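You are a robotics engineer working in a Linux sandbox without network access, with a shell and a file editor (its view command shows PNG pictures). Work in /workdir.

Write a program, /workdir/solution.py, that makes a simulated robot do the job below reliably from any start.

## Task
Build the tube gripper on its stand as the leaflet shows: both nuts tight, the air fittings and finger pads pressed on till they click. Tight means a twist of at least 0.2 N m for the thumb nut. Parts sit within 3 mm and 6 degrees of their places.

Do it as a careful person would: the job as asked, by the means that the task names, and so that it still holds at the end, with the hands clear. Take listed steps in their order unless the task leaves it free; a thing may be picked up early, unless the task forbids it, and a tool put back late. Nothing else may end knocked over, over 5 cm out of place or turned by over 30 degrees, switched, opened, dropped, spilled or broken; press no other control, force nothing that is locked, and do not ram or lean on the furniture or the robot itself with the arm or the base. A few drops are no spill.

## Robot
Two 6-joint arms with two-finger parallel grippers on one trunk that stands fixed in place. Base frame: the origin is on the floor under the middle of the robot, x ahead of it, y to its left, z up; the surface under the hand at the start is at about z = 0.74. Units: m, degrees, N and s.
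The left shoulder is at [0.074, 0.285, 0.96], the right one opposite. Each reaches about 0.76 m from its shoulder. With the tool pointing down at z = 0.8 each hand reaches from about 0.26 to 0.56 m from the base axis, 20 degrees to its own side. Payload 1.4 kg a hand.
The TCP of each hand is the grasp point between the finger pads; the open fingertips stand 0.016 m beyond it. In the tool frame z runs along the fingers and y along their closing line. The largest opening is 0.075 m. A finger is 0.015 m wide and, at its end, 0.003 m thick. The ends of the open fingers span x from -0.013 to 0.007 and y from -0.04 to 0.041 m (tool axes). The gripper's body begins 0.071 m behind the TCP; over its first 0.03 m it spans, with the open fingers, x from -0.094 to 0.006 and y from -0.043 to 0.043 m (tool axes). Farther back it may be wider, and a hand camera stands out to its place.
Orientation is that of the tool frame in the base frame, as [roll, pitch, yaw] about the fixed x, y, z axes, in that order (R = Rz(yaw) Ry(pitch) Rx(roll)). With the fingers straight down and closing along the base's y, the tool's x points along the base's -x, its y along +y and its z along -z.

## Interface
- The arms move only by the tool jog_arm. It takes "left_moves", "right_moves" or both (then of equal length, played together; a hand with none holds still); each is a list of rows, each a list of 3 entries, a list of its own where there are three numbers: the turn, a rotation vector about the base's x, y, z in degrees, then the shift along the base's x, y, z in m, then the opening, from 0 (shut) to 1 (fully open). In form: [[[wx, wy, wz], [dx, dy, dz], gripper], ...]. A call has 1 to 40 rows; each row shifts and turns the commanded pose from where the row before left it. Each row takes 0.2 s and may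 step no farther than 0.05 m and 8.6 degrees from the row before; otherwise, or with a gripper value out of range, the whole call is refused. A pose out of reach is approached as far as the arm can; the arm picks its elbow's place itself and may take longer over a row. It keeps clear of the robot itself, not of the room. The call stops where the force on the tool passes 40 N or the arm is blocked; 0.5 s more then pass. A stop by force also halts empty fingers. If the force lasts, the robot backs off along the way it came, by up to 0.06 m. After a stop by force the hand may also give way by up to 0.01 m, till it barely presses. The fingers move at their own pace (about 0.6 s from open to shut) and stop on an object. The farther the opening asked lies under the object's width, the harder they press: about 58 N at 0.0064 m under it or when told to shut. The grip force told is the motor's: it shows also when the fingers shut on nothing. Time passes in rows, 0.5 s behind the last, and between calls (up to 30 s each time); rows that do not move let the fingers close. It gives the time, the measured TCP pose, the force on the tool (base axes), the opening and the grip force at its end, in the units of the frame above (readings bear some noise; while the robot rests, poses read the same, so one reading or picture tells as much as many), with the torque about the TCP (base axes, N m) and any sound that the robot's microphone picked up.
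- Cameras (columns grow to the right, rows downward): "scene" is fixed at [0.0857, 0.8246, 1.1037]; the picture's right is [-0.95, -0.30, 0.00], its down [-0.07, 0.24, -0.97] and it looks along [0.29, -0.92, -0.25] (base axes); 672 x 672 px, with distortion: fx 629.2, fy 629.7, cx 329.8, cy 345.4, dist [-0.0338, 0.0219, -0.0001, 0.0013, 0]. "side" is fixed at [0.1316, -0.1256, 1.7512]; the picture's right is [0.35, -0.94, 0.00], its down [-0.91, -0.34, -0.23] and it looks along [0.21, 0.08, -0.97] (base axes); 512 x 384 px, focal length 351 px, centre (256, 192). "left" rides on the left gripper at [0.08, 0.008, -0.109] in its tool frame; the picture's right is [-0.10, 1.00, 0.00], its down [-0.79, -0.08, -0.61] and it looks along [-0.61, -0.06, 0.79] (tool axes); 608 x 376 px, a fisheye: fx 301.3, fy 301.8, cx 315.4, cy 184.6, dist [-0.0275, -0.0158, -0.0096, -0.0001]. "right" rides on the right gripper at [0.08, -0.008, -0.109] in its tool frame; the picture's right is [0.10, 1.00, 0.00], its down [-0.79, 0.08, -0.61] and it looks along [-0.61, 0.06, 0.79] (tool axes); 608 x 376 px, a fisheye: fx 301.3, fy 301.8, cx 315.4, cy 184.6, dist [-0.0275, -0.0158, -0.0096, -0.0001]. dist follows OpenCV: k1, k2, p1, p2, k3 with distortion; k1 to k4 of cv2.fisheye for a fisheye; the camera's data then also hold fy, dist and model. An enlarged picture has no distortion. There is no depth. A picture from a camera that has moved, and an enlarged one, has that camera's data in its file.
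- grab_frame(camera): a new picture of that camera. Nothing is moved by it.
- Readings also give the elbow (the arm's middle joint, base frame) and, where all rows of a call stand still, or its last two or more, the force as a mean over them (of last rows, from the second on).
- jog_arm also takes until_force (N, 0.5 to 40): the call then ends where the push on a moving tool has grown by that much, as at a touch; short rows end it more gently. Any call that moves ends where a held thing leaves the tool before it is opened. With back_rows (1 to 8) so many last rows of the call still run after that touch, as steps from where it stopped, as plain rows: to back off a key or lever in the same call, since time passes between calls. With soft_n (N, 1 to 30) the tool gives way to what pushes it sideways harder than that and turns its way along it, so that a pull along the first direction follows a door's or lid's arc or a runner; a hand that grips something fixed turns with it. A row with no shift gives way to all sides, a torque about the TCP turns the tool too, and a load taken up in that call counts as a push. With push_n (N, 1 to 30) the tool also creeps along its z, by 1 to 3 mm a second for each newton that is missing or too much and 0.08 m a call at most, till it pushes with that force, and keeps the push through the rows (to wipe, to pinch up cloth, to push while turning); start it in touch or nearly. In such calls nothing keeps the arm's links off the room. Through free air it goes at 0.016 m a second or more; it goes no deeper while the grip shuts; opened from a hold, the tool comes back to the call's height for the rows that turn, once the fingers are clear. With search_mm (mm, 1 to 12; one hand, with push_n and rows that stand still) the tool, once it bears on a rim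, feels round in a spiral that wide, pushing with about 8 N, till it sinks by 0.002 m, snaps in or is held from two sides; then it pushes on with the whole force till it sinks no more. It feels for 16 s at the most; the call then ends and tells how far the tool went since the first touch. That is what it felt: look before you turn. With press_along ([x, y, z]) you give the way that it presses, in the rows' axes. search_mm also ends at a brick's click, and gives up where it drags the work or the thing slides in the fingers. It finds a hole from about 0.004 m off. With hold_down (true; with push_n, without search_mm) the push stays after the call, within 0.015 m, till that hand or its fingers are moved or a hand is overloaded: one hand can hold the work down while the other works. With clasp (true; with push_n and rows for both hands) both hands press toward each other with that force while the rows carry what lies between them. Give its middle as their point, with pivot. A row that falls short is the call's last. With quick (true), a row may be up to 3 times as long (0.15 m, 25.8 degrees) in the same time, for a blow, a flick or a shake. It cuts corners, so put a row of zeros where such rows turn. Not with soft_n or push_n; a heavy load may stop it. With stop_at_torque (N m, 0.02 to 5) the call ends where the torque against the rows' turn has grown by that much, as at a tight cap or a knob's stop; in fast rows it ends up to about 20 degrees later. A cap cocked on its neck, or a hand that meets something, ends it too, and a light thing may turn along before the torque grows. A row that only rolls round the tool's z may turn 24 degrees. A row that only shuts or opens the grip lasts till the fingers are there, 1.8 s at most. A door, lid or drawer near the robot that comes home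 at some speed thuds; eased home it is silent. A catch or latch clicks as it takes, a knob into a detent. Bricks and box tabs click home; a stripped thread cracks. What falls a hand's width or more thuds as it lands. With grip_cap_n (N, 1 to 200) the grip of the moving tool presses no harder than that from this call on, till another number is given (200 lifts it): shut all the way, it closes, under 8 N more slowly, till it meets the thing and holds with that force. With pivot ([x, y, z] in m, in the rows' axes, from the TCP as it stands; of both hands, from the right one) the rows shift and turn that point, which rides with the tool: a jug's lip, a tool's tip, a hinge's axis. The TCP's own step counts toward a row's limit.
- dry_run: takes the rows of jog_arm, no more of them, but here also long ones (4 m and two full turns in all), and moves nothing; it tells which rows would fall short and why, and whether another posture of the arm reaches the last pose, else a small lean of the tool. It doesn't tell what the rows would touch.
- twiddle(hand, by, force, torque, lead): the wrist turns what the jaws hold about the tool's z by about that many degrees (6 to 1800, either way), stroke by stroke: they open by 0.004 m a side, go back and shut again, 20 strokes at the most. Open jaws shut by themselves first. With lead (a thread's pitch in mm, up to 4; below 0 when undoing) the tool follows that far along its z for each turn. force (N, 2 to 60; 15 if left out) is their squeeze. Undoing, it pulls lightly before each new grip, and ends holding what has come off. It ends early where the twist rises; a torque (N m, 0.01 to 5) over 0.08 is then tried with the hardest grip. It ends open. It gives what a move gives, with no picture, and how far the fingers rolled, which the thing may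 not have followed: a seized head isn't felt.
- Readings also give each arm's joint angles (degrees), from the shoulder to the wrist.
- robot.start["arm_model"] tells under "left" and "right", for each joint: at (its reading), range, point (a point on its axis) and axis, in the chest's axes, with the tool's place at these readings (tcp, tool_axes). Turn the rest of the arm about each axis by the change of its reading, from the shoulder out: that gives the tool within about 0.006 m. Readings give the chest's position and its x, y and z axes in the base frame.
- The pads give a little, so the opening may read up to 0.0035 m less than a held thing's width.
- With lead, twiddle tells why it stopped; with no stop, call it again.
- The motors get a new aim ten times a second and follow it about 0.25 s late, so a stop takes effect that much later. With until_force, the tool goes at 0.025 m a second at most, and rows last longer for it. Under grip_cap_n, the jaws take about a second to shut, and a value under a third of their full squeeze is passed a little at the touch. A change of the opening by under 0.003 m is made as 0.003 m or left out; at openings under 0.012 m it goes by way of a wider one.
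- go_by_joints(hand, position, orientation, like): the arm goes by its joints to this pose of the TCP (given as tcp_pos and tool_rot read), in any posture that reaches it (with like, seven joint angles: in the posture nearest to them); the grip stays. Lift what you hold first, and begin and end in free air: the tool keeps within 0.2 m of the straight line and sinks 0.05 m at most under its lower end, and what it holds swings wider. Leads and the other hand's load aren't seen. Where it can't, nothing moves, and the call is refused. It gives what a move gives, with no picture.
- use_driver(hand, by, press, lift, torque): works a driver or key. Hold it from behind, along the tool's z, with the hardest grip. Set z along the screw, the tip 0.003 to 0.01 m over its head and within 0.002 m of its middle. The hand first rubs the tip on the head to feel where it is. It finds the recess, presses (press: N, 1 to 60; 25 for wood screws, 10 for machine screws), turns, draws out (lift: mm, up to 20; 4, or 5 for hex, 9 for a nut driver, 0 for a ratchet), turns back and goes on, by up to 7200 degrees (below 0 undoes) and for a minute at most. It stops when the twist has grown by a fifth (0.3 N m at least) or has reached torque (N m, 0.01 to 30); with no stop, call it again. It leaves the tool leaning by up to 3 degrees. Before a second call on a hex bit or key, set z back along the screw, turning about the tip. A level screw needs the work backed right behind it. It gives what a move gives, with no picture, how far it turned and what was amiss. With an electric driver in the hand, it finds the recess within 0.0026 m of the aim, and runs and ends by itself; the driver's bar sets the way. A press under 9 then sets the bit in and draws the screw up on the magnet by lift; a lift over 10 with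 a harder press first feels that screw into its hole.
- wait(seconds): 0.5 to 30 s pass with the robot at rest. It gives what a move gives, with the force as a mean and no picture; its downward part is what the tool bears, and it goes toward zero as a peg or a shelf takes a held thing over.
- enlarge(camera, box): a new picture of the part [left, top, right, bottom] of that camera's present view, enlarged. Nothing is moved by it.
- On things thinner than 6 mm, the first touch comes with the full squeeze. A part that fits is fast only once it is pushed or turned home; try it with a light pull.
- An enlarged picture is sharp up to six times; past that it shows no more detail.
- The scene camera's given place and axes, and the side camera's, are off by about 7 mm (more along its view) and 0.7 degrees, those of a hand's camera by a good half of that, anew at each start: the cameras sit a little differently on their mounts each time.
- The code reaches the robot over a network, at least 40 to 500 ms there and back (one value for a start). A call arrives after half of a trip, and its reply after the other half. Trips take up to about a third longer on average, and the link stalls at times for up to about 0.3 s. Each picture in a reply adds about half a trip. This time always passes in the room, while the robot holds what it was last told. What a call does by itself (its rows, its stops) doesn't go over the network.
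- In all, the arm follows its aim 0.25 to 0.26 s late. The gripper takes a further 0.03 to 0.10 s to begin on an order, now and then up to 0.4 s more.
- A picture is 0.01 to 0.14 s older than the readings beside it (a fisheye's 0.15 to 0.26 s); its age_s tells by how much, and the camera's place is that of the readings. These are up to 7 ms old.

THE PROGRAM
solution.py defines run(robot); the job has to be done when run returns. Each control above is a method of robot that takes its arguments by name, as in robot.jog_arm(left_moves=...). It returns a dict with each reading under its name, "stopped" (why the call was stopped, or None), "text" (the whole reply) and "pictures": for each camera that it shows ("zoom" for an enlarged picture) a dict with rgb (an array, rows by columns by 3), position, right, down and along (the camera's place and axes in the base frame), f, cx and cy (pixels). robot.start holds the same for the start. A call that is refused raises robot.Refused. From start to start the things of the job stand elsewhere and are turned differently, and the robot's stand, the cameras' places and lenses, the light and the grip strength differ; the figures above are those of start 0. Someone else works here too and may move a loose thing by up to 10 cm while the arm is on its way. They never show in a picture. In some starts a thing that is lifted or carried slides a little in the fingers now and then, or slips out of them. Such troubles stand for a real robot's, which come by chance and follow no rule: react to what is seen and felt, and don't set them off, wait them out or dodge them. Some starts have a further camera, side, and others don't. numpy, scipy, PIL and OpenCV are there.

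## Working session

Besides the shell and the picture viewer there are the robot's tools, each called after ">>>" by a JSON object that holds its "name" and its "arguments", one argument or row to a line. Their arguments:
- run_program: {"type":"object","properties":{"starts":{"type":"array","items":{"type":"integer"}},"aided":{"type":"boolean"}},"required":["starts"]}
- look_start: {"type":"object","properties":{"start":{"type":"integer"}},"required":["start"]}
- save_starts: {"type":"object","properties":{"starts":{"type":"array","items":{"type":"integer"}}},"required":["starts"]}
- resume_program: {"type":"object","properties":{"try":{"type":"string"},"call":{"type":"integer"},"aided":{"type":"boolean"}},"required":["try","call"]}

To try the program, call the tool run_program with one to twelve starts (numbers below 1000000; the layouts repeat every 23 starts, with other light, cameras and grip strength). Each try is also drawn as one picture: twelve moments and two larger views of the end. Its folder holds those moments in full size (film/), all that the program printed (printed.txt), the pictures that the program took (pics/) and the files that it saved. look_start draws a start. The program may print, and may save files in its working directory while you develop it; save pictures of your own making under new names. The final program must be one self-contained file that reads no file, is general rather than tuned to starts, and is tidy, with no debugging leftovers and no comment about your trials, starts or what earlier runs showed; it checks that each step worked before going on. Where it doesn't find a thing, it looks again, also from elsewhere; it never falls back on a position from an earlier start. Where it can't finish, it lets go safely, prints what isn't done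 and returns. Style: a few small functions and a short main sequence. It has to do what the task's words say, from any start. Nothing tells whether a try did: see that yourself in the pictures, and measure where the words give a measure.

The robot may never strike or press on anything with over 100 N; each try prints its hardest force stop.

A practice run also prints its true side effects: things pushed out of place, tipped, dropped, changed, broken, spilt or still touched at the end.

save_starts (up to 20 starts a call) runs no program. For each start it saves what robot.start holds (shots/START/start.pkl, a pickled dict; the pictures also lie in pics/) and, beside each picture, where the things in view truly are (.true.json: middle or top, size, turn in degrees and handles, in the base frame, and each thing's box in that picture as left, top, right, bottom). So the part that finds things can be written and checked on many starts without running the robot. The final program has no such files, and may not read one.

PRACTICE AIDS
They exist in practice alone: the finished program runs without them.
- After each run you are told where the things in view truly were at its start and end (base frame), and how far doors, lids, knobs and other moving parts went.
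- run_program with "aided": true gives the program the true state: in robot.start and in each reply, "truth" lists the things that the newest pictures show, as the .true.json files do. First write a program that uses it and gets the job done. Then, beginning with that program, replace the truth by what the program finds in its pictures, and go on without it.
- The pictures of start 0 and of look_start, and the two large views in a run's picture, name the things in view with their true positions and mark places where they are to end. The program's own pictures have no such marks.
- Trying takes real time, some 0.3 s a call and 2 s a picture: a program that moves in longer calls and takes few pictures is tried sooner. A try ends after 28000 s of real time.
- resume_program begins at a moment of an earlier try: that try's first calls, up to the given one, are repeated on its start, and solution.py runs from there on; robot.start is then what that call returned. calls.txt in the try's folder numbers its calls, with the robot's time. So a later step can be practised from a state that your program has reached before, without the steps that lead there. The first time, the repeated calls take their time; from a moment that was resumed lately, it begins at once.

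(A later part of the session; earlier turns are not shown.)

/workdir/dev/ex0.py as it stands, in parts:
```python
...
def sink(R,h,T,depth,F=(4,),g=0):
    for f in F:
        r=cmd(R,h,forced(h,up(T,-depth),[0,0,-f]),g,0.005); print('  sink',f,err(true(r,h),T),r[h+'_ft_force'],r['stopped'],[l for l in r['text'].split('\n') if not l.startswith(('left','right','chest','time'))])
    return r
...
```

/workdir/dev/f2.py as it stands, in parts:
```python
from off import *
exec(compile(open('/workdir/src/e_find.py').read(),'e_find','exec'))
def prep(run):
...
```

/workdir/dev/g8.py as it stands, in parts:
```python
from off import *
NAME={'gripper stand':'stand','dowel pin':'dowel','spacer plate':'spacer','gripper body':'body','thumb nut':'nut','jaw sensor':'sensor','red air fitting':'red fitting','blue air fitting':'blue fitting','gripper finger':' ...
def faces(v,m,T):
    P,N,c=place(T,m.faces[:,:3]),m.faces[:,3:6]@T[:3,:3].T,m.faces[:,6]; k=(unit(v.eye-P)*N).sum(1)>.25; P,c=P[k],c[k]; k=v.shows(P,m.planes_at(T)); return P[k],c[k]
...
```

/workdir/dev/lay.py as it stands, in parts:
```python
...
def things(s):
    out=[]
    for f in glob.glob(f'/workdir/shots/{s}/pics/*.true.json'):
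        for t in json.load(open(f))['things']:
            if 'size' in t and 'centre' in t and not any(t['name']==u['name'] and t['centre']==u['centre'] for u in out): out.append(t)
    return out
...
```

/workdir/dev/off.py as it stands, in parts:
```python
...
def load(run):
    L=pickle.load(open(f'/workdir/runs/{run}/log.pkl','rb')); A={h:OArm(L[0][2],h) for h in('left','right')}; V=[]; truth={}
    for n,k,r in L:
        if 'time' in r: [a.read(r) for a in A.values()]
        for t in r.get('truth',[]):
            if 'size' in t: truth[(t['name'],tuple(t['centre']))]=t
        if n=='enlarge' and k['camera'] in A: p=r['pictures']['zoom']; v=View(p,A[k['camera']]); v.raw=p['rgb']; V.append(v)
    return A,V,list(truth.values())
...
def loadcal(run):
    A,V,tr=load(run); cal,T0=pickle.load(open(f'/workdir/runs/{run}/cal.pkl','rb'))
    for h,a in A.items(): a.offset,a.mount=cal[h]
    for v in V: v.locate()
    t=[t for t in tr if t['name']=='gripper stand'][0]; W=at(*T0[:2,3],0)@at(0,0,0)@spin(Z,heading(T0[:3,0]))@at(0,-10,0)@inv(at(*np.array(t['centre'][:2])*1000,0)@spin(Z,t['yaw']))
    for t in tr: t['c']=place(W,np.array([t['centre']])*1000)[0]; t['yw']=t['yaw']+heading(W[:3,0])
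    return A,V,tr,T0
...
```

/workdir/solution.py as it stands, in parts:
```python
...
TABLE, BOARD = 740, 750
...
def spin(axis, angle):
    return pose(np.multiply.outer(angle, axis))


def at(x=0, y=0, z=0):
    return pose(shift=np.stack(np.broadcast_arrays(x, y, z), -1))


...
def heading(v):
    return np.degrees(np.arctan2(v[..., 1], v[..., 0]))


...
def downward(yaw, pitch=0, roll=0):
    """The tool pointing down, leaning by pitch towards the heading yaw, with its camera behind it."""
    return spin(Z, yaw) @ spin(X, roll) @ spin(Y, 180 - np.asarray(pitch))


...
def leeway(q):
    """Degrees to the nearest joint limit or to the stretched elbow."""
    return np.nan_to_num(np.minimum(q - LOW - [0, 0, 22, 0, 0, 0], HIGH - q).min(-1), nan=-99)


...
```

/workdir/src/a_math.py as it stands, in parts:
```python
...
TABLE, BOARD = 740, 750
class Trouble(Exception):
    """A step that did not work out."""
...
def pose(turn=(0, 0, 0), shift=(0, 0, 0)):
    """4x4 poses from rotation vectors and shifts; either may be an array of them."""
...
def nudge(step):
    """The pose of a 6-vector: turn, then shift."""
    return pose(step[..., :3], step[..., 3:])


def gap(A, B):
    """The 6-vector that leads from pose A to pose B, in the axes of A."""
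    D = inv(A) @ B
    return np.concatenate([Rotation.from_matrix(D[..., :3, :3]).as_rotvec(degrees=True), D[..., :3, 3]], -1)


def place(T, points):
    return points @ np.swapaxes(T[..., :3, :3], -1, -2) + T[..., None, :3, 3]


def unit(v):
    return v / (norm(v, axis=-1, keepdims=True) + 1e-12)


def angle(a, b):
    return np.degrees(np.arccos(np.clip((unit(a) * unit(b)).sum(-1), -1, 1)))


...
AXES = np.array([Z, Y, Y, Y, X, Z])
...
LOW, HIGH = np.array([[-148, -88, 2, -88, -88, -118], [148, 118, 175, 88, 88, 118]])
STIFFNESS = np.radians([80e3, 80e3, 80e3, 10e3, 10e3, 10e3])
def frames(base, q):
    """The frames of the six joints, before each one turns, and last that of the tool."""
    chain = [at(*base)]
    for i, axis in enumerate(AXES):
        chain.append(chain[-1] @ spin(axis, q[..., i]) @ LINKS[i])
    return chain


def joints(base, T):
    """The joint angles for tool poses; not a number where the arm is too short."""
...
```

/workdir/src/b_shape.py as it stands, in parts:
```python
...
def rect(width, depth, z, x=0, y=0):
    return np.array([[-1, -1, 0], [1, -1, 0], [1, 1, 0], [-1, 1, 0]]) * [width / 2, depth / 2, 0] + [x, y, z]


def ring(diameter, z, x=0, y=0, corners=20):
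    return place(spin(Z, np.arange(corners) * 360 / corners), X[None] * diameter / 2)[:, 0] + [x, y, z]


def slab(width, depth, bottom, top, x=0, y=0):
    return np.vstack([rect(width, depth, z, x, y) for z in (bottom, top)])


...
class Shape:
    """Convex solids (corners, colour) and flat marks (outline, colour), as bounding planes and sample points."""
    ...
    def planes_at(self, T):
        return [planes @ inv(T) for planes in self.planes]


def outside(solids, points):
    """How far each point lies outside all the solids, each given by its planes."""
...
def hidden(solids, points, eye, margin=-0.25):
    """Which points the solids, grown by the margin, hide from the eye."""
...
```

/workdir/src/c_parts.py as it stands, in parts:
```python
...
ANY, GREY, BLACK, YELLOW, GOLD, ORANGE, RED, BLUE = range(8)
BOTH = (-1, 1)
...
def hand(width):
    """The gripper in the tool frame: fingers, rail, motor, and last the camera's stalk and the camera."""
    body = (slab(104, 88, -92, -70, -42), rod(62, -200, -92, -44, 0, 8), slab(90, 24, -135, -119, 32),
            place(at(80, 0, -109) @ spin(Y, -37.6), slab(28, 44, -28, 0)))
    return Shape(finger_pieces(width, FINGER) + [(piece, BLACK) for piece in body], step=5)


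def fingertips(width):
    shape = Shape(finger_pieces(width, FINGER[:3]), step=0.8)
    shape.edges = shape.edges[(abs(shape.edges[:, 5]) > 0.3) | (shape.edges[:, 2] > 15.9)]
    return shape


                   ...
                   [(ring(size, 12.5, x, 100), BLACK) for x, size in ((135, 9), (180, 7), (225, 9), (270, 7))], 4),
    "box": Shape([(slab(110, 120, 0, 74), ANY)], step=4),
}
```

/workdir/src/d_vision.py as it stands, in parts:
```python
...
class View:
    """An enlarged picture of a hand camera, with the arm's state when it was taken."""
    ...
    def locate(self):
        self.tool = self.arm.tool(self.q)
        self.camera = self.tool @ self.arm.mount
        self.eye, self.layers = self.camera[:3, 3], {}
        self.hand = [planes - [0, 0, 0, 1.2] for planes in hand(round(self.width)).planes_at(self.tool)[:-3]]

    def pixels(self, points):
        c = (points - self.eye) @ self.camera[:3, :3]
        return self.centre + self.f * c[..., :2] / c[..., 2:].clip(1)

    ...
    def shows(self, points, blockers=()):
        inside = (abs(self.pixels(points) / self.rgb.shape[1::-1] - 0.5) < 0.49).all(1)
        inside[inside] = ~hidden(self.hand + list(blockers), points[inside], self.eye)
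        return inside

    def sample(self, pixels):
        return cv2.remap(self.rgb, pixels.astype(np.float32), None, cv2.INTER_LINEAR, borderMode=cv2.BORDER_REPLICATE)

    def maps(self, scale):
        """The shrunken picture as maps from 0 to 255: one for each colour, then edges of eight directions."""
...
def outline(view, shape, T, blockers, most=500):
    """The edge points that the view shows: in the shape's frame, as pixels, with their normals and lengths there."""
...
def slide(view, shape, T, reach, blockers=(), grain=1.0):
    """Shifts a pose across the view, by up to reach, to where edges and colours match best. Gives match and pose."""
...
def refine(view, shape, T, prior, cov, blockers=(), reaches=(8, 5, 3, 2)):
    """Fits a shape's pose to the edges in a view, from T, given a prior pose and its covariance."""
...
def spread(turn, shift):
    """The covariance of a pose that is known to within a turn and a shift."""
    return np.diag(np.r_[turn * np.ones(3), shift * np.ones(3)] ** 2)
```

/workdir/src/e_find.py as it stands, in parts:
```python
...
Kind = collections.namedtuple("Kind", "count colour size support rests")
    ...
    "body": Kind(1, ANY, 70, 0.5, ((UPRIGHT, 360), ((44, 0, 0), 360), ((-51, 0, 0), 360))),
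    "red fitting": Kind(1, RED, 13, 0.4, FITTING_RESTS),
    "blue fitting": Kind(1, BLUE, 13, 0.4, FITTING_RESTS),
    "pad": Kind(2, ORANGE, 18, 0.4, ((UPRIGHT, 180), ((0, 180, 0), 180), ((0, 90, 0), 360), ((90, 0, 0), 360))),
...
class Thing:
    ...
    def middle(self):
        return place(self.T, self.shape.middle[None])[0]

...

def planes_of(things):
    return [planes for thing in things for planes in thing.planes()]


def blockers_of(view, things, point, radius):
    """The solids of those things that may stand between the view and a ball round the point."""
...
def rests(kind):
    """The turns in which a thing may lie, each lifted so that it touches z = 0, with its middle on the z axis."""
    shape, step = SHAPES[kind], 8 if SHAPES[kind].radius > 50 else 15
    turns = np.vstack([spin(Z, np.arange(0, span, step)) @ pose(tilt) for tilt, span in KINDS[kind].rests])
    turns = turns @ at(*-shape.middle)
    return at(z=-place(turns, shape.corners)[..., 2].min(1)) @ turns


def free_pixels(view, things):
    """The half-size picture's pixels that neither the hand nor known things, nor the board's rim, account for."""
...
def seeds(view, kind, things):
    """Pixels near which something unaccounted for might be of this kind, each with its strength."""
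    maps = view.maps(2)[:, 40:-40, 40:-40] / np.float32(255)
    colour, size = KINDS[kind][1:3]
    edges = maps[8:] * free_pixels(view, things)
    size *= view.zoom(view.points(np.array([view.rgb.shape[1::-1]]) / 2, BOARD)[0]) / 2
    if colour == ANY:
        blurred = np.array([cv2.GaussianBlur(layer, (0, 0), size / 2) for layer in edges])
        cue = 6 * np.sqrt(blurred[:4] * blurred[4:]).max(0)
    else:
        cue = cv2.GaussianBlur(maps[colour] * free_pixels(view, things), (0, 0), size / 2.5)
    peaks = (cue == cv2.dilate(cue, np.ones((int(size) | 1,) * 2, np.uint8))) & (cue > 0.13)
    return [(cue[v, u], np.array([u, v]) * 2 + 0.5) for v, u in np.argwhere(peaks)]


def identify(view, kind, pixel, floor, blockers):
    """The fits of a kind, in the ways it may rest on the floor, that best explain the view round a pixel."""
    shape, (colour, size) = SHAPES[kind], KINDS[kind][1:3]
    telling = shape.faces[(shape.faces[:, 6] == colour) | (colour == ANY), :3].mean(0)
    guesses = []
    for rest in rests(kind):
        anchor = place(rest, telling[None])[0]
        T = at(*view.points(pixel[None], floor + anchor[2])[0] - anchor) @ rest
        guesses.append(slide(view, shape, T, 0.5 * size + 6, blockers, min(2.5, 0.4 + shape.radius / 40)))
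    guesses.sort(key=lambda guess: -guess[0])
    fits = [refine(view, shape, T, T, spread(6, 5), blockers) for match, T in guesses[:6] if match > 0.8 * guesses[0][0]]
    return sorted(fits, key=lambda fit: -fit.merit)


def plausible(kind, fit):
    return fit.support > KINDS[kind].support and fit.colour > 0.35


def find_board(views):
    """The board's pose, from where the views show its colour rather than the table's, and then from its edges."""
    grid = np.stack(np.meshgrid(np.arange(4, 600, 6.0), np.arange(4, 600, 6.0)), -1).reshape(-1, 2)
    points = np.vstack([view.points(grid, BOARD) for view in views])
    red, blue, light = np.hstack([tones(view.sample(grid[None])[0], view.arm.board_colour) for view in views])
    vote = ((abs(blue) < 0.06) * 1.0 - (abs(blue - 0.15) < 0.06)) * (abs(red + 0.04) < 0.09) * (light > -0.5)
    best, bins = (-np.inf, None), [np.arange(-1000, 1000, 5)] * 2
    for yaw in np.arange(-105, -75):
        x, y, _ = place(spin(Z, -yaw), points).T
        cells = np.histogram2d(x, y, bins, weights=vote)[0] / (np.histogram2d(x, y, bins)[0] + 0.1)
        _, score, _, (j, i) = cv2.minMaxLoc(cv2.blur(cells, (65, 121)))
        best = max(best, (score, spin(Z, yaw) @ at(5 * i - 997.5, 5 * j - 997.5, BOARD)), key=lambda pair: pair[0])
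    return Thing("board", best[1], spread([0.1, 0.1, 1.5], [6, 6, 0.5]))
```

```bash
cd /workdir; cat > src/f_arm.py <<'E'
# ---------------------------------------------------------------- the arms

class Arm:
    """One arm: what it reads, what it was last told, what it holds, and the corrections found by calibration."""

    def __init__(self, robot, side):
        self.robot, self.side, self.sign = robot, side, 1 if side == "left" else -1
        self.base = np.array([60, 300 * self.sign, 960])
        self.offset, self.load, self.hold, self.opening, self.board_colour = np.zeros(6), None, None, 75, None
        self.read(robot.start)
        self.relax()
        self.aim, picture = self.q, robot.start["pictures"][side]
        axes = Rotation.from_matrix(np.c_[picture["right"], picture["down"], picture["along"]])
        self.mount = inv(self.tool(self.q)) @ pose(axes.as_rotvec(degrees=True), 1000 * np.array(picture["position"]))

    def read(self, reply):
        turn = Rotation.from_euler("xyz", reply[self.side + "_tool_rot"], degrees=True).as_rotvec(degrees=True)
        self.q = joints(self.base, pose(turn, 1000 * np.array(reply[self.side + "_tcp_pos"])))
        self.width = 1000 * reply[self.side + "_width"]
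        if self.load:
            self.load.T = self.tool(self.q) @ self.hold
        return reply

    def relax(self):
        """Makes the pose that the arm has got to the one that it is meant to have."""
        self.goal, self.bias = self.q, np.zeros(6)

    def tool(self, q):
        return frames(self.base, q + self.offset)[-1]

    def reach(self, T):
        return joints(self.base, T) - self.offset

    def command(self, q, force=(0, 0, 0), twist=(0, 0, 0)):
        """What the soft joints must be told so that at q they carry the load and exert a force and a twist with it."""
        chain = np.array(frames(self.base, q + self.offset))
        point = self.load.middle(chain[-1] @ self.hold) if self.load else chain[-1, :3, 3]
        force = force + Z * (KINDS[self.load.kind].weight if self.load else 0)
        axes = (chain[:6, :3, :3] @ AXES[..., None])[..., 0]
        torques = (axes * (np.cross(point - chain[:6, :3, 3], force) + twist)).sum(1)
        return np.clip(q + self.bias + torques / STIFFNESS, LOW + [0, 0, 14, 0, 0, 0], HIGH)

    def drive(self, *commands, pace=40, **options):
        """Runs through commands: joint angles, at pace mm a row, or an opening. Gives the last reply."""
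        path, openings = [self.aim], []
        for command in commands:
            if np.ndim(command) == 0:
                self.opening, command = min(command, 75), path[-1]
            if np.isnan(command).any():
                raise Trouble(f"a pose is beyond the {self.side} arm's reach")
            poses = frames(self.base, np.linspace(path[-1], command, 11))[-1]
            turn, shift = norm(gap(poses[:-1], poses[1:]).reshape(-1, 2, 3), axis=2).max(0)
            count = 1 + int(10 * max(turn / 8, shift / pace))
            path += list(np.linspace(path[-1], command, count + 1)[1:])
            openings += [self.opening / 75] * count
        poses = frames(self.base, np.array(path))[-1]
        turns = Rotation.from_matrix((poses[1:] @ inv(poses[:-1]))[:, :3, :3]).as_rotvec(degrees=True)
        rows = list(map(list, zip(turns.tolist(), (np.diff(poses[:, :3, 3], axis=0) / 1000).tolist(), openings)))
        for i in range(0, len(rows), 40):
            reply = self.read(self.robot.jog_arm(**{self.side + "_moves": rows[i:i + 40]}, **options))
            if reply["stopped"]:
                self.relax()
                self.aim = self.q
                raise Trouble(f"the {self.side} arm stopped: {reply['stopped']}")
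        self.aim = path[-1]
        return reply

    def glide(self, T, pace=20, force=(0, 0, 0)):
        """Moves the tool straight to a pose."""
        start = self.tool(self.goal)
        way = gap(start, T)
        shares = np.linspace(0, 1, 2 + int(norm(way[3:]) / pace))[1:, None]
        path = self.reach(start @ nudge(shares * way))
        commands = [self.command(q, share * force) for q, share in zip(path, shares)]
        if not np.isnan(path).any():
            self.goal = path[-1]
        return self.drive(*commands, pace=max(pace, 12))

    def settle(self, T, within, tries=5):
        """Moves to a pose in free air and works off what friction and sag leave."""
        self.glide(T)
        for _ in range(tries):
            error = (T - self.tool(self.q))[:3, 3] * [1, 1, 0.6]
            if norm(error) < within:
                break
            self.bias = np.clip(self.bias + 0.8 * (self.goal - self.q), -3, 3)
            self.drive(self.command(self.goal))

    def shoot(self, point, radius):
        """A view of the ball round a point, taken at rest."""
        self.read(self.robot.wait(seconds=0.5))
        seen = place(inv(self.tool(self.q) @ self.mount), point[None])[0]
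        u, v = np.clip([315, 185] + 297 * np.radians(angle(seen, Z)) * unit(seen[:2]), 40, [568, 336])
        half = np.clip(297 * np.arctan(radius / norm(seen)), 40, min(150, u, 608 - u))
        box = [int(u - half), int(v - min(half, v, 376 - v)), int(u + half), int(v + min(half, v, 376 - v))]
        return View(self.robot.enlarge(camera=self.side, box=box)["pictures"]["zoom"], self)


E
cat > src/g_space.py <<'E'
# ---------------------------------------------------------------- free space

def cells(points):
    """The rows and columns of the 2 mm grid that covers the table."""
    return (points[..., 0] * 0.5 + 50.5).astype(int).clip(0, 549), (points[..., 1] * 0.5 + 400.5).astype(int).clip(0, 799)


@functools.cache
def hand_points(width):
    """Points on the hand: closely spaced ones near the fingertips, and coarser ones on the rest."""
    solids = hand(width).solids
    shapes = Shape(solids[:4], step=3.5), Shape(solids[4:], step=9)
    return [np.float32(np.vstack([shape.corners, shape.edges[:, :3], shape.faces[:, :3]])) for shape in shapes]


class Relief:
    """The height of whatever is topmost, all over the table."""

    def __init__(self, things, least=TABLE):
        self.maps = {0: np.full((550, 800), least, np.float32)}
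        for thing in things:
            for (corners, _), planes in zip(thing.shape.solids, thing.planes()):
                rows, columns = cells(place(thing.T, corners))
                window = np.s_[rows.min():rows.max() + 1, columns.min():columns.max() + 1]
                ground = 2.0 * np.moveaxis(np.mgrid[window], 0, -1) - [100, 800]
                slope = planes[:, 2] + 1e-9
                levels = -(ground @ planes[:, :2].T + planes[:, 3]) / slope
                top, bottom = levels[..., slope > 0].min(-1), levels[..., slope < 0].max(-1)
                self.maps[0][window] = np.maximum(self.maps[0][window], np.where(top > bottom, top, 0))

    def height(self, points, margin=0):
        """The greatest height within the margin of each point; the least one for a margin below zero."""
        if margin not in self.maps:
            disc = cv2.getStructuringElement(cv2.MORPH_ELLIPSE, (abs(margin) | 1,) * 2)
            self.maps[margin] = (cv2.dilate if margin > 0 else cv2.erode)(self.maps[0], disc)
        return self.maps[margin][cells(points)]

    def headroom(self, T, points, margin=0):
        """For each pose, how far the points could sink."""
        parts = (place(np.float32(T[i:i + 100]), np.float32(points)) for i in range(0, len(T), 100))
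        return np.concatenate([[]] + [(part[..., 2] - self.height(part, margin)).min(1) for part in parts])

    def clears(self, T, width, margin, above=0):
        """For each tool pose, whether the hand keeps that margin sideways and that height above things."""
        tips, rest = hand_points(round(width))
        free = np.ones(len(T), bool)
        for points, more in ((tips[:32], 0), (rest[::8], 4), (tips, 0), (rest, 4)):
            free[free] = self.headroom(T[free], points, margin + more) > above + more
        return free


def route(arm, relief, goal):
    """Joint poses that lead to the goal, with the arm raised at the shoulder as far as need be."""
    raises = sorted(itertools.product((0, 5, 11, 19, 30), repeat=2), key=sum)
    for margin, (first, last) in itertools.product((16, 8, 2), raises):
        stops = np.array([arm.goal, arm.goal, goal, goal]) - np.outer([0, first, last, 0], np.eye(6)[1])
        path = arm.tool(np.linspace(stops[1], stops[2], 3 + int(abs(stops[2] - stops[1]).max() / 3)))
        if relief.clears(path, max(arm.width, arm.opening), margin, margin).all() and (
                not arm.load or relief.headroom(path @ arm.hold, arm.load.shape.edges[::3, :3], margin).min() > margin):
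            return [stop for stop, used in zip(stops[1:], (first, last, True)) if used]
    raise Trouble(f"the {arm.side} arm has no free way")


class Bench:
    """The two arms and the things that are known to be on the table."""

    def __init__(self, robot):
        self.arms = [Arm(robot, side) for side in ("left", "right")]
        self.things = [Thing("robot", np.eye(4))]
        self.assembly = []

    def all(self, kind):
        return [thing for thing in self.things if thing.kind == kind]

    def one(self, kind):
        return self.all(kind)[0]

    def without(self, *things):
        return [thing for thing in self.things if thing not in things]

    def relief(self, *without):
        """The relief of all that is not in a hand; while the body is not found, it could stand anywhere."""
        return Relief(self.without(*without, *(arm.load for arm in self.arms)), TABLE if self.all("body") else 870)

    def put(self, thing, T):
        """Corrects the pose of a thing, and with it those of all that is built together with it."""
        shift = T @ inv(thing.T)
        for member in self.assembly if thing in self.assembly else [thing]:
            member.T = shift @ member.T

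    def travel(self, arm, goal, opening=None):
        """Takes an arm to a joint pose in free air, with the other one out of its way."""
        for other in self.arms:
            rest = np.array([50 * other.sign, -12, 108, 72, 0, 0])
            if other is not arm and abs(other.goal - rest).max() > 5:
                self.swing(other, rest)
        self.swing(arm, goal, opening)

    def swing(self, arm, goal, opening=None):
        if np.isnan(goal).any():
            raise Trouble(f"a pose is beyond the {arm.side} arm's reach")
        arm.opening = arm.opening if opening is None else opening
        stops, arm.bias = route(arm, self.relief(), goal), np.zeros(6)
        arm.drive(*map(arm.command, stops), pace=30 if arm.load else 45)
        arm.goal = goal


E
python - <<'E'
import re
s=open('/workdir/src/c_parts.py').read()
s=s.replace('''    "box": Shape([(slab(110, 120, 0, 74), ANY)], step=4),
''','''    "neighbours": Shape([(slab(150, 145, -10, 66, 400, 140), ANY),
                         (np.vstack([rect(480, 200, -10, 80, 365), rect(480, 20, 290, 80, 455)]), ANY)], step=50),
    "robot": Shape([(slab(250, 980, 800, 900, 40), ANY)]
                   + [(rod(130, 900, 1020, 60, 300 * side, 8), ANY) for side in BOTH], step=50),
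''')
open('/workdir/src/c_parts.py','w').write(s)
E
```

```text
(no output)
```

```bash
cd /workdir; python - <<'E'
s=open('src/e_find.py').read()
a=s.index('Kind = '); b=s.index('def planes_of')
s=s[:a]+'''Kind = collections.namedtuple("Kind", "colour size support rests spins weight")
UPRIGHT, INVERTED, ON_FACE, ON_SIDE = (0, 0, 0), (0, 180, 0), (0, 90, 0), (90, 0, 0)
FITTING_RESTS = ((ON_FACE, 360), ((0, 103, 0), 360), (INVERTED, 1))

# The colour that gives a part away and the size of that patch, the edge support that a true match reaches, the
# ways it may rest (a tilt, and the range of headings that differ), how often it repeats round z, and its weight.
KINDS = {
    "stand": Kind(YELLOW, 50, 0.45, ((UPRIGHT, 360),), 1, 0),
    "body": Kind(ANY, 70, 0.45, ((UPRIGHT, 360), ((44, 0, 0), 360), ((-51, 0, 0), 360)), 1, 3),
    "spacer": Kind(BLUE, 70, 0.5, ((UPRIGHT, 360),), 1, 1),
    "red fitting": Kind(RED, 13, 0.4, FITTING_RESTS, 24, 0),
    "blue fitting": Kind(BLUE, 13, 0.4, FITTING_RESTS, 24, 0),
    "pad": Kind(ORANGE, 18, 0.4, ((UPRIGHT, 180), (INVERTED, 180), (ON_FACE, 360), (ON_SIDE, 360)), 2, 0),
    "nut": Kind(GOLD, 20, 0.4, ((UPRIGHT, 1), (INVERTED, 1), *(((0, t, 0), 360) for t in (25, 50, 70, 90))), 24, 0),
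    "sensor": Kind(YELLOW, 8, 0.45, ((UPRIGHT, 180), (ON_FACE, 360), (ON_SIDE, 360)), 2, 0),
    "finger": Kind(BLACK, 18, 0.5, ((UPRIGHT, 180), (ON_FACE, 180), (ON_SIDE, 180)), 2, 0),
    "dowel": Kind(ANY, 8, 0.45, ((UPRIGHT, 1), (ON_FACE, 180)), 24, 0),
}


class Thing:
    def __init__(self, kind, T):
        self.kind, self.T = kind, T

    @property
    def shape(self):
        return SHAPES[self.kind]

    def middle(self, T=None):
        return place(self.T if T is None else T, self.shape.middle[None])[0]

    def planes(self):
        return self.shape.planes_at(self.T)


'''+s[b:]
s=s.replace("KINDS[kind][1:3]","KINDS[kind][:2]")
s=s.replace('''    return Thing("board", best[1], spread([0.1, 0.1, 1.5], [6, 6, 0.5]))
''','''    T, cov = best[1], spread([0.1, 0.1, 1.5], [6, 6, 0.5])
    for reaches, view in itertools.product(((12, 8, 5), (5, 3, 2)), views):
        fit = refine(view, SHAPES["board"], T, T, cov + spread([0.01, 0.01, 0.1], [0.7, 0.7, 0.1]), blockers, reaches)
        if fit.support > 0.4:
            T, cov = fit.T, fit.cov
    return at(*T[:2, 3], BOARD) @ spin(Z, heading(T[:3, 0]))
''').replace("def find_board(views):","def find_board(views, blockers):")
open('src/e_find.py','w').write(s)
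E
cat > src/h_look.py <<'E'
# ---------------------------------------------------------------- looking round

def look(bench, point, radius, distance, azimuth=0, slant=20, arms=None):
    """A view of a point past shut fingers, from as near that azimuth and slant as an arm gets."""
    azimuths, slants, factors = np.mgrid[-100:101:10, 3:76:8, 0.85:1.2:0.15].reshape(3, -1)
    relief, options = bench.relief(), []
    others = planes_of(thing for thing in bench.things if outside(thing.planes(), point) > 8)
    for arm in arms or [arm for arm in bench.arms if not arm.load]:
        T = downward(heading(point - arm.base) + azimuths, slants - 19)
        eyes = point - (distance * factors)[:, None] * (T[:, :3, :3] @ unit(np.array([-0.33, 0, 0.94])))
        T[:, :3, 3] = eyes - T[:, :3, :3] @ arm.mount[:3, 3]
        q = arm.reach(T)
        cost = (0.5 * abs(azimuths - azimuth) + abs(slants - slant) + 60 * abs(factors - 1)
                + 0.08 * abs(q - arm.goal).sum(1) + 60 * hidden(others, eyes, point))
        fine = np.flatnonzero((leeway(q) > 5) & (T[:, 1, 3] * arm.sign > -160))
        options += [(cost[i], arm, q[i]) for i in fine[relief.clears(T[fine], 0, 16, 20)]]
    if not options:
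        raise Trouble("no camera gets a view")
    _, arm, q = min(options, key=lambda option: option[0])
    bench.travel(arm, q, 0)
    return arm.shoot(point, radius)


def fit_mount(bench, arm):
    """Finds how the camera sits on the hand from where it sees the fingertips."""
    bench.travel(arm, arm.reach(at(340, 400 * arm.sign, 985) @ downward(20 * arm.sign)))
    T, cov = np.eye(4), spread(0.3, 3.5)
    for opening in (75, 26):
        arm.drive(opening, opening)
        view = arm.shoot(arm.tool(arm.q)[:3, 3], 62)
        view.camera, view.eye, view.hand = arm.mount, arm.mount[:3, 3], []
        shape = fingertips(arm.width)
        start = slide(view, shape, T, 10 if opening == 75 else 2)[1]
        fit = refine(view, shape, start, T, cov, (), (12, 8, 5, 3, 2))
        if fit.support > 0.3:
            T, cov = fit.T, fit.cov + spread(0.01, 0.2)
    arm.mount = inv(T) @ arm.mount


def adjust(arms, mounts, sightings, guess):
    """Solves for the joints' offsets, the cameras' mounts and the stand's pose from sightings of the stand."""
    views, seen, covs = zip(*sightings)
    which = np.array([arms.index(view.arm) for view in views])
    bases, q = np.array([view.arm.base for view in views]).T, np.array([view.q for view in views])

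    def misfit(x):
        own = x[:24].reshape(2, 12)[which]
        cameras = frames(bases, q + own[:, :6])[-1] @ nudge(own[:, 6:]) @ mounts[which]
        return gap(np.array(seen), inv(cameras) @ guess @ nudge(x[24:]))

    x, prior = np.zeros(30), np.r_[[1.3, 0.7, 0.7, 1.7, 1.3, 3, *[0.3] * 6] * 2, 0.3, 0.3, 5, 20, 20, 1] ** -2
    for round_ in range(5):
        errors = misfit(x)
        J = np.stack([misfit(x + step) - errors for step in np.eye(30) / 1e3], -1) * 1e3
        total, pull = np.diag(prior), -prior * x
        for arm, error, rows, cov in zip(which, errors, J, covs):
            play = 0.1 * rows[:, 12 * arm:12 * arm + 6]
            weight = inv(cov + play @ play.T)
            weight /= 1 + (round_ > 1) * (error @ weight @ error) / 15
            total, pull = total + rows.T @ weight @ rows, pull - rows.T @ weight @ error
        x += solve(total, pull)
    for arm, mount, own in zip(arms, mounts, x[:24].reshape(2, 12)):
        arm.offset, arm.mount = own[:6], nudge(own[6:]) @ mount
    return guess @ nudge(x[24:])


def spot_stand(views, things):
    """The stand's pose from the view that shows it best."""
    fits = []
    for view in views:
        for _, pixel in sorted(seeds(view, "stand", things), key=lambda seed: -seed[0])[:2]:
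            fits += [fit for fit in identify(view, "stand", pixel, BOARD + 3, ()) if plausible("stand", fit)]
    if not fits:
        raise Trouble("the stand is not to be seen")
    T = max(fits, key=lambda fit: fit.merit).T
    return at(*T[:2, 3], BOARD + 31) @ spin(Z, heading(T[:3, 0]))


def calibrate(bench):
    """Calibrates both arms and their cameras on the stand, and finds the board."""
    views = []
    for arm, sides in zip(bench.arms, ((390, 160), (-170, 50))):
        fit_mount(bench, arm)
        views += [look(bench, np.array([460, y, BOARD]), 260, 400, arms=[arm]) for y in sides]
        arm.board_colour = np.median(views[-1].rgb.reshape(-1, 3), 0)
    stand = Thing("stand", spot_stand(views, []))
    guess, mounts, sightings = stand.T, np.array([arm.mount for arm in bench.arms]), {}
    for arm in bench.arms[::-1]:
        for azimuth, slant, distance in ((80, 20, 300), (50, 45, 280), (0, 50, 330), (-50, 45, 280), (-80, 20, 300)):
            views.append(look(bench, stand.middle(), 135, distance, azimuth, slant, [arm]))
    for reach, view in itertools.product((35, 6), views):
        view.locate()
        if view.shows(place(stand.T, stand.shape.corners)).mean() > 0.5:
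            fit = match(view, stand, (), reach, spread(5, 20))
            if fit.support > 0.45:
                sightings[view] = view, inv(view.camera) @ fit.T, fit.cov
                stand.T = adjust(bench.arms, mounts, sightings.values(), guess)
    if min(sum(view.arm is arm for view in sightings) for arm in bench.arms) < 3:
        raise Trouble("the arms could not be calibrated")
    for view in views:
        view.locate()
    around = place(stand.T, ring(1, -31, corners=90) * [270, 200, 1] - 10 * Y)
    for arm in bench.arms:
        rgb = np.vstack([view.sample(view.pixels(around)[None])[0][view.shows(around)] for view in views if view.arm is arm])
        warmth = rgb[:, 0] / (rgb[:, 2] + 1)
        arm.board_colour = np.median(rgb[warmth > np.percentile(warmth, 40)], 0)
    board = find_board(views[:4], stand.planes())
    bench.things += [Thing("board", board), Thing("neighbours", board), stand]
    bench.assembly.append(stand)


def match(view, thing, others, reach, cov):
    """Fits a thing that should be within reach of where it is thought to be."""
    shape, blockers = thing.shape, blockers_of(view, others, thing.middle(), thing.shape.radius + reach)
    grain = min(2.5, 0.3 + reach / 15)
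    turns = (0, -4, 4) if reach > 20 else (0,)
    starts = [slide(view, shape, thing.T @ spin(Z, turn), reach, blockers, grain)[1] for turn in turns] + [thing.T]
    return max((refine(view, shape, T, thing.T, cov, blockers) for T in starts), key=lambda fit: fit.merit)


def seat(bench, thing, view):
    """Moves a loose thing along the line of sight till it rests on what is under it."""
    relief, way = bench.relief(thing), unit(thing.middle() - view.eye)
    above = relief.headroom(thing.T[None], thing.shape.edges[:, :3], -4)[0]
    if abs(above) < 5:
        thing.T = at(*way * above / max(0.6, -way[2])) @ thing.T


def sweep(bench, attempt=0):
    """Views that cover the board and the table round it."""
    board, shift = bench.one("board").T, 25 * attempt
    spots = [(x + shift, y - shift / 2, 0) for x, ys in zip((-260, -90, 80, 250), itertools.cycle(((-90, 130), (130, -90))))
             for y in ys]
    return [look(bench, point, 135, 330, (0, 50, -50)[attempt % 3]) for point in place(board, np.array(spots))]


def on_table(bench, point):
    x, y, _ = place(inv(bench.one("board").T), point[None])[0]
    return abs(x) < 420 and -195 < y < 270


def candidates(bench, kind, views):
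    """Things of a kind that the views may show and that are not known yet, the likeliest first."""
    floor, found = Relief(bench.all("board")), []
    cues = [(cue, view, pixel, view.points(pixel[None], BOARD + 10)[0])
            for view in views for cue, pixel in seeds(view, kind, bench.things)]
    cues = sorted((cue for cue in cues if on_table(bench, cue[3])), key=lambda cue: -cue[0])
    for _, view, pixel, point in cues[:40 if kind == "dowel" else 8]:
        if not any(score > 0.9 and hidden(thing.planes(), view.points(pixel[None], 700), view.eye, 3)[0]
                   for score, thing in found):
            fits = identify(view, kind, pixel, min(floor.height(point), BOARD), blockers_of(view, bench.things, point, 40))
            if fits and plausible(kind, fits[0]):
                thing = Thing(kind, fits[0].T)
                found.append((fits[0].support + 0.3 * fits[0].colour - doubt(view, thing, bench.things), thing))
    return [thing for _, thing in sorted(found, key=lambda pair: -pair[0])]


def doubt(view, thing, things):
    """What speaks against a match: that part of it is out of the picture, or that it lies in clutter."""
    corners = place(thing.T, thing.shape.corners)
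    hull, zoom = cv2.convexHull(np.int32(view.pixels(corners) / 2)), view.zoom(thing.middle()) / 2
    band = np.zeros(np.array(view.rgb.shape[:2]) // 2, np.uint8)
    cv2.polylines(band, [hull], True, 1, int(18 * zoom))
    cv2.polylines(band, [hull], True, 0, int(5 * zoom))
    cv2.fillConvexPoly(band, hull, 0)
    edges = view.maps(2)[8:, 40:-40, 40:-40].max(0) * free_pixels(view, things) / 255
    return (1 - view.shows(corners).mean()) + (edges * band).sum() / (band.sum() + 1)


def inspect(bench, thing):
    """Looks closely at a supposed thing and works out how it lies. Tells whether it is there."""
    shape, others = thing.shape, bench.without(thing)
    view = look(bench, thing.middle(), shape.radius + 20, 175 + 1.3 * shape.radius, 0, 30)
    blockers = blockers_of(view, others, thing.middle(), shape.radius + 20)
    point = place(thing.T, telling(thing.kind)[None])
    floor = min(Relief(bench.all("board")).height(thing.middle()), BOARD)
    fits = identify(view, thing.kind, view.pixels(point)[0], floor, blockers)
    fit = max(fits + [match(view, thing, others, 12, spread(6, 5))], key=lambda fit: fit.merit)
    if not plausible(thing.kind, fit):
        return False
    thing.T = fit.T
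    seat(bench, thing, view)
    return doubt(view, thing, others) < 0.4


def find(bench, kind, count, views):
    """Adds things of a kind till that many are known. Gives the last views, of which it takes more if need be."""
    for attempt in range(1, 5):
        refuted = []
        for thing in candidates(bench, kind, views):
            point = thing.middle()
            taken = outside(planes_of(other for other in bench.things if other.kind in KINDS), point) < 2
            if len(bench.all(kind)) < count and not taken and all(norm(point - old) > 12 for old in refuted):
                refuted.append(point)
                if inspect(bench, thing) and all(norm(thing.middle() - other.middle()) > 7 for other in bench.things):
                    bench.things.append(thing)
        if len(bench.all(kind)) >= count:
            return views
        views = sweep(bench, attempt)
    raise Trouble(f"no {kind} is to be seen")


def survey(bench):
    views = sweep(bench)
    for kind in list(KINDS)[1:]:
        views = find(bench, kind, 1 if kind in ("body", "spacer") or "fitting" in kind else 2, views)


E
python - <<'E'
s=open('/workdir/src/e_find.py').read()
s=s.replace('''def identify(view''','''def telling(kind):
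    """The middle of the faces whose colour gives a kind away."""
    faces, colour = SHAPES[kind].faces, KINDS[kind].colour
    return faces[(faces[:, 6] == colour) | (colour == ANY), :3].mean(0)


def identify(view''').replace('''    shape, (colour, size) = SHAPES[kind], KINDS[kind][:2]
    telling = shape.faces[(shape.faces[:, 6] == colour) | (colour == ANY), :3].mean(0)
    guesses = []
    for rest in rests(kind):
        anchor = place(rest, telling[None])[0]
''','''    shape, size, guesses = SHAPES[kind], KINDS[kind].size, []
    for rest, (anchor,) in zip(rests(kind), place(rests(kind), telling(kind)[None])):
''')
open('/workdir/src/e_find.py','w').write(s)
E
cat > dev/devlog.py <<'E'

# ======== DEV
import pickle,time,os,sys,traceback,zlib
np.set_printoptions(suppress=True,precision=2,linewidth=190)
NAME={'gripper stand':'stand','dowel pin':'dowel','spacer plate':'spacer','gripper body':'body','thumb nut':'nut','jaw sensor':'sensor','red air fitting':'red fitting','blue air fitting':'blue fitting','gripper finger':'finger','finger pad':'pad'}
class Log:
    def __init__(s,robot): s.r=robot; s.start=robot.start; s.n=0; s.t=0; s.Refused=robot.Refused; s.f=open('log.pkl','wb'); s.truth={}; s.note('start',{},robot.start)
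    def note(s,n,k,r):
        s.t=r.get('time',s.t); s.last=r
        for t in r.get('truth',[]):
            if 'size' in t: s.truth[t['name'],tuple(t['centre'])]=t
        pickle.dump((n,k,{a:b for a,b in r.items() if a!='pictures'}),s.f); s.f.flush()
    def __getattr__(s,n):
        if n.startswith('__'): raise AttributeError(n)
        def f(**k):
            r=getattr(s.r,n)(**k); s.n+=1; s.note(n,k,r)
            for l in r.get('text','').split('\n'):
                if n!='enlarge' and l and not l.startswith(('time','left','right','chest','truth')): P('   >',l[:200])
            return r
        return f
R=None
def P(*a): print(f'[{R.n} {R.t:.0f}s c{time.process_time():.0f}]',*a,flush=True)
def state(b):
    return dict(arms=[{k:(b.things.index(v) if k=='load' and v else v) for k,v in a.__dict__.items() if k!='robot'} for a in b.arms],things=[dict(t.__dict__) for t in b.things],assembly=[b.things.index(t) for t in b.assembly])
def restore(b,S):
    b.things=[]
    for d in S['things']: t=Thing(d['kind'],d['T']); t.__dict__.update(d); b.things.append(t)
    b.assembly=[b.things[i] for i in S['assembly']]
    for a,d in zip(b.arms,S['arms']):
        a.__dict__.update(d); a.load=b.things[a.load] if a.load else None
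def check(b,name):
    os.makedirs('ck',exist_ok=True); pickle.dump(state(b),open(f'ck/{R.n+BASE}.pkl','wb')); P('CHECK',name,R.n+BASE)
BASE=0
_shoot=Arm.shoot
NV=[0]
def shoot(self,point,radius):
    v=_shoot(self,point,radius); NV[0]+=1; v.id=NV[0]; os.makedirs('v',exist_ok=True); p=R.last['pictures']['zoom']
    cv2.imwrite(f'v/{v.id}.png',p['rgb'][:,:,::-1]); pickle.dump(dict(pic={k:x for k,x in p.items() if k!='rgb'},side=self.side,q=self.q,width=self.width,n=R.n,point=point,radius=radius,state=state(BENCH[0])),open(f'v/{v.id}.pkl','wb')); return v
Arm.shoot=shoot
BENCH=[None]
def snap(view,things,name,others=()):
    im=np.uint8(view.rgb.clip(0,255)).copy()
    for t,col in zip(things,[(0,255,0),(255,0,255),(0,255,255)]*9):
        for x,y in outline(view,t.shape,t.T,planes_of(o for o in list(things)+list(others) if o is not t))[1].round().astype(int): im[y,x]=col
    os.makedirs('s',exist_ok=True); cv2.imwrite(f's/{view.id:03d}_{name.replace(" ","")}.jpg',im[:,:,::-1],[1,92])
_inspect=inspect
_look=look
def look(*a,**k): LAST[0]=_look(*a,**k); return LAST[0]
LAST=[None]
def inspect(b,t):
    p=t.middle(); ok=_inspect(b,t); f=match(LAST[0],t,b.without(t),2,spread(2,1)); snap(LAST[0],[t],t.kind+('' if ok else '_NO'))
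    P('inspect',t.kind,ok,'v',LAST[0].id,t.middle().round(1),'moved',norm(t.middle()-p).round(1),'tilt',angle(t.T[:3,2],Z).round(),'sup %.2f col %.2f doubt %.2f'%(f.support,f.colour,doubt(LAST[0],t,b.without(t)))); return ok
def begin(robot,resume=None):
    global R,BASE
    R=Log(robot); b=Bench(R); BENCH[0]=b
    if resume:
        BASE=int(resume.split('/')[-1][:-4]); restore(b,pickle.load(open(resume,'rb')))
    return b
E
cat > dev/m1.py <<'E'
def run(robot):
    b=begin(robot)
    try:
        calibrate(b); P('cal',[a.offset for a in b.arms],b.one('stand').T[:3,3],heading(b.one('stand').T[:3,0]),b.one('board').T[:3,3]); check(b,'cal')
        survey(b); check(b,'survey')
    except Trouble as e: P('TROUBLE',e)
    pickle.dump(list(R.truth.values()),open('truth.pkl','wb'))
E
cat > build.sh <<'E'
#!/bin/bash
cd /workdir; cat src/*.py "$@" > solution.py; python -c "compile(open('solution.py').read(),'s','exec')"
E
chmod +x build.sh; ./build.sh dev/devlog.py dev/m1.py; python -m pyflakes solution.py 2>&1 | head
```

```text
python3.13: No module named pyflakes
```

>>> {"name": "run_program", "arguments": {
  "starts": [0],
  "aided": true
}}

```text
start 0: the program crashed; ended at 7 s after 5 calls; force stops 0; side effects: none; picture: runs/015_start0/film.png
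truly, at the start (base frame, m): gripper stand middle [0.416, 0.0, 0.782], turned -89.0 degrees; spacer plate middle [0.238, 0.156, 0.756], turned -87.0 degrees; gripper body middle [0.406, 0.265, 0.81], turned -9.0 degrees; dowel pin middle [0.244, -0.126, 0.766], turned -75.0 degrees; jaw sensor middle [0.427, -0.135, 0.772], turned -89.0 degrees; gripper finger middle [0.456, -0.218, 0.767], turned 114.0 degrees; dowel pin middle [0.472, -0.125, 0.766], turned -111.0 degrees; jaw sensor middle [0.428, -0.18, 0.772], turned -89.0 degrees; gripper finger middle [0.246, -0.181, 0.767], turned 126.0 degrees; thumb nut middle [0.562, -0.2, 0.752], turned 111.0 degrees; red air fitting middle [0.518, 0.017, 0.757], turned -127.0 degrees; finger pad middle [0.319, -0.224, 0.758], turned 30.0 degrees; thumb nut middle [0.552, -0.259, 0.758], turned 7.0 degrees; blue air fitting middle [0.508, -0.107, 0.757], turned -63.0 degrees; finger pad middle [0.268, -0.01, 0.758], turned 122.0 degrees; beige kit board middle [0.391, 0.0, 0.752], turned -89.0 degrees
truly, at the end (base frame, m): gripper stand middle [0.416, 0.0, 0.782], turned -89.0 degrees; spacer plate middle [0.238, 0.156, 0.756], turned -87.0 degrees; gripper body middle [0.406, 0.265, 0.81], turned -9.0 degrees; dowel pin middle [0.244, -0.126, 0.766], turned -75.0 degrees; jaw sensor middle [0.427, -0.135, 0.772], turned -89.0 degrees; gripper finger middle [0.456, -0.218, 0.767], turned 114.0 degrees; dowel pin middle [0.472, -0.125, 0.766], turned -111.0 degrees; jaw sensor middle [0.428, -0.18, 0.772], turned -89.0 degrees; gripper finger middle [0.246, -0.181, 0.767], turned 126.0 degrees; thumb nut middle [0.562, -0.2, 0.752], turned 111.0 degrees; red air fitting middle [0.518, 0.017, 0.757], turned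 -127.0 degrees; finger pad middle [0.319, -0.224, 0.758], turned 30.0 degrees; thumb nut middle [0.552, -0.259, 0.758], turned 7.0 degrees; blue air fitting middle [0.508, -0.107, 0.757], turned -63.0 degrees; finger pad middle [0.268, -0.01, 0.758], turned 122.0 degrees; brown mailer left front ear middle [0.268, -0.555, 0.741], turned to -0.0 degrees (shut 90.0, open 0.0)
truly, parts that move: brown mailer left front ear turns from 90 (shut) to 0 (open) degrees: -0 at the start, -0 to -0 on the way, -0 at the end
Traceback (most recent call last):
  File "solution.py", line 1049, in run
    calibrate(b); P('cal',[a.offset for a in b.arms],b.one('stand').T[:3,3],heading(b.one('stand').T[:3,0]),b.one('board').T[:3,3]); check(b,'cal')
    ~~~~~~~~~^^^
  File "solution.py", line 862, in calibrate
    fit_mount(bench, arm)
    ~~~~~~~~~^^^^^^^^^^^^
  File "solution.py", line 812, in fit_mount
    start = slide(view, shape, T, 10 if opening == 75 else 2)[1]
            ~~~~~^^^^^^^^^^^^^^^^^^^^^^^^^^^^^^^^^^^^^^^^^^^^
  File "solution.py", line 383, in slide
    windows = np.lib.stride_tricks.sliding_window_view(view.maps(scale), (2 * r + 1,) * 2, (1, 2))
                                                       ~~~~~~~~~^^^^^^^
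  File "solution.py", line 347, in maps
    stack = np.uint8(255 * np.concatenate([colours(small, self.arm.board_colour), edges]))
                                           ~~~~~~~^^^^^^^^^^^^^^^^^^^^^^^^^^^^^^
  File "solution.py", line 293, in colours
    red, blue, light = tones(rgb, board)
                       ~~~~~^^^^^^^^^^^^
  File "solution.py", line 287, in tones
    r, g, b = np.moveaxis(np.log((rgb + 8) / (board + 8)), -1, 0)
                                              ~~~~~~^~~
TypeError: unsupported operand type(s) for +: 'NoneType' and 'int'
```

```bash
cd /workdir; python - <<'E'
s=open('src/f_arm.py').read()
s=s.replace('''        self.offset, self.load, self.hold, self.opening, self.board_colour = np.zeros(6), None, None, 75, None
''','''        self.offset, self.board_colour = np.zeros(6), np.array([130, 120, 95])
        self.load, self.hold, self.opening = None, None, 75
''')
open('src/f_arm.py','w').write(s)
E
./build.sh dev/devlog.py dev/m1.py
```

```text
(no output)
```

>>> {"name": "run_program", "arguments": {
  "starts": [0],
  "aided": true
}}

```text
start 0: the program ran to its end; ended at 302 s after 214 calls; force stops 0; side effects: none; picture: runs/016_start0/film.png
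truly, at the start (base frame, m): gripper stand middle [0.416, 0.0, 0.782], turned -89.0 degrees; spacer plate middle [0.238, 0.156, 0.756], turned -87.0 degrees; gripper body middle [0.406, 0.265, 0.81], turned -9.0 degrees; dowel pin middle [0.244, -0.126, 0.766], turned -75.0 degrees; jaw sensor middle [0.427, -0.135, 0.772], turned -89.0 degrees; gripper finger middle [0.456, -0.218, 0.767], turned 114.0 degrees; dowel pin middle [0.472, -0.125, 0.766], turned -111.0 degrees; jaw sensor middle [0.428, -0.18, 0.772], turned -89.0 degrees; gripper finger middle [0.246, -0.181, 0.767], turned 126.0 degrees; thumb nut middle [0.562, -0.2, 0.752], turned 111.0 degrees; red air fitting middle [0.518, 0.017, 0.757], turned -127.0 degrees; finger pad middle [0.319, -0.224, 0.758], turned 30.0 degrees; thumb nut middle [0.552, -0.259, 0.758], turned 7.0 degrees; blue air fitting middle [0.508, -0.107, 0.757], turned -63.0 degrees; finger pad middle [0.268, -0.01, 0.758], turned 122.0 degrees; beige kit board middle [0.391, 0.0, 0.752], turned -89.0 degrees
truly, at the end (base frame, m): gripper stand middle [0.416, 0.0, 0.782], turned -89.0 degrees; spacer plate middle [0.238, 0.156, 0.756], turned -87.0 degrees; gripper body middle [0.406, 0.265, 0.81], turned -9.0 degrees; dowel pin middle [0.244, -0.126, 0.766], turned -75.0 degrees; jaw sensor middle [0.427, -0.135, 0.772], turned -89.0 degrees; gripper finger middle [0.456, -0.218, 0.767], turned 114.0 degrees; dowel pin middle [0.472, -0.125, 0.766], turned -111.0 degrees; jaw sensor middle [0.428, -0.18, 0.772], turned -89.0 degrees; gripper finger middle [0.246, -0.181, 0.767], turned 126.0 degrees; thumb nut middle [0.562, -0.2, 0.752], turned 111.0 degrees; red air fitting middle [0.518, 0.017, 0.757], turned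 -127.0 degrees; finger pad middle [0.319, -0.224, 0.758], turned 30.0 degrees; thumb nut middle [0.552, -0.259, 0.758], turned 7.0 degrees; blue air fitting middle [0.508, -0.107, 0.757], turned -63.0 degrees; finger pad middle [0.268, -0.01, 0.758], turned 122.0 degrees; brown mailer left inner wall middle [0.365, -0.481, 0.741], turned to 0.0 degrees (shut 90.0, open 0.0)
truly, parts that move: brown mailer left front ear turns from 90 (shut) to 0 (open) degrees: -0 at the start, -0 to -0 on the way, -0 at the end; brown mailer left inner wall turns from 90 (shut) to 0 (open) degrees: 0 at the start, 0 to 0 on the way, 0 at the end
[59 75s c6] cal [array([-0.15,  0.07,  0.39,  0.73,  0.57,  0.72]), array([ 0.1 , -0.01,  0.47,  1.8 ,  1.46, -1.25])] [419.37  -3.53 779.64] -89.94192447372956 [384.14  -3.93 750.  ]
[59 75s c6] CHECK cal 59
[88 120s c10] inspect body True v 27 [401.4 263.3 805.7] moved 1.2 tilt 0.0 sup 0.73 col 0.93 doubt 0.33
[91 124s c11] inspect spacer True v 28 [230.3 154.2 756.3] moved 4.4 tilt 0.0 sup 0.86 col 0.94 doubt 0.39
[94 129s c12] inspect red fitting True v 29 [512.2  13.4 757.8] moved 1.9 tilt 94.0 sup 0.77 col 0.80 doubt 0.22
[98 140s c13] inspect blue fitting True v 30 [ 500.7 -111.2  757. ] moved 5.2 tilt 91.0 sup 0.79 col 0.78 doubt 0.20
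[101 145s c14] inspect pad True v 31 [ 309.1 -228.3  758.2] moved 3.7 tilt 89.0 sup 0.66 col 0.99 doubt 0.16
[104 148s c15] inspect pad True v 32 [259.2 -13.6 758.9] moved 3.4 tilt 92.0 sup 0.68 col 0.92 doubt 0.17
[107 154s c16] inspect nut True v 33 [ 542.7 -264.4  757.9] moved 5.0 tilt 1.0 sup 0.70 col 0.94 doubt 0.17
[110 157s c16] inspect nut True v 34 [ 553.4 -204.3  752. ] moved 1.9 tilt 49.0 sup 0.85 col 0.91 doubt 0.21
[214 302s c23] TROUBLE no sensor is to be seen
```

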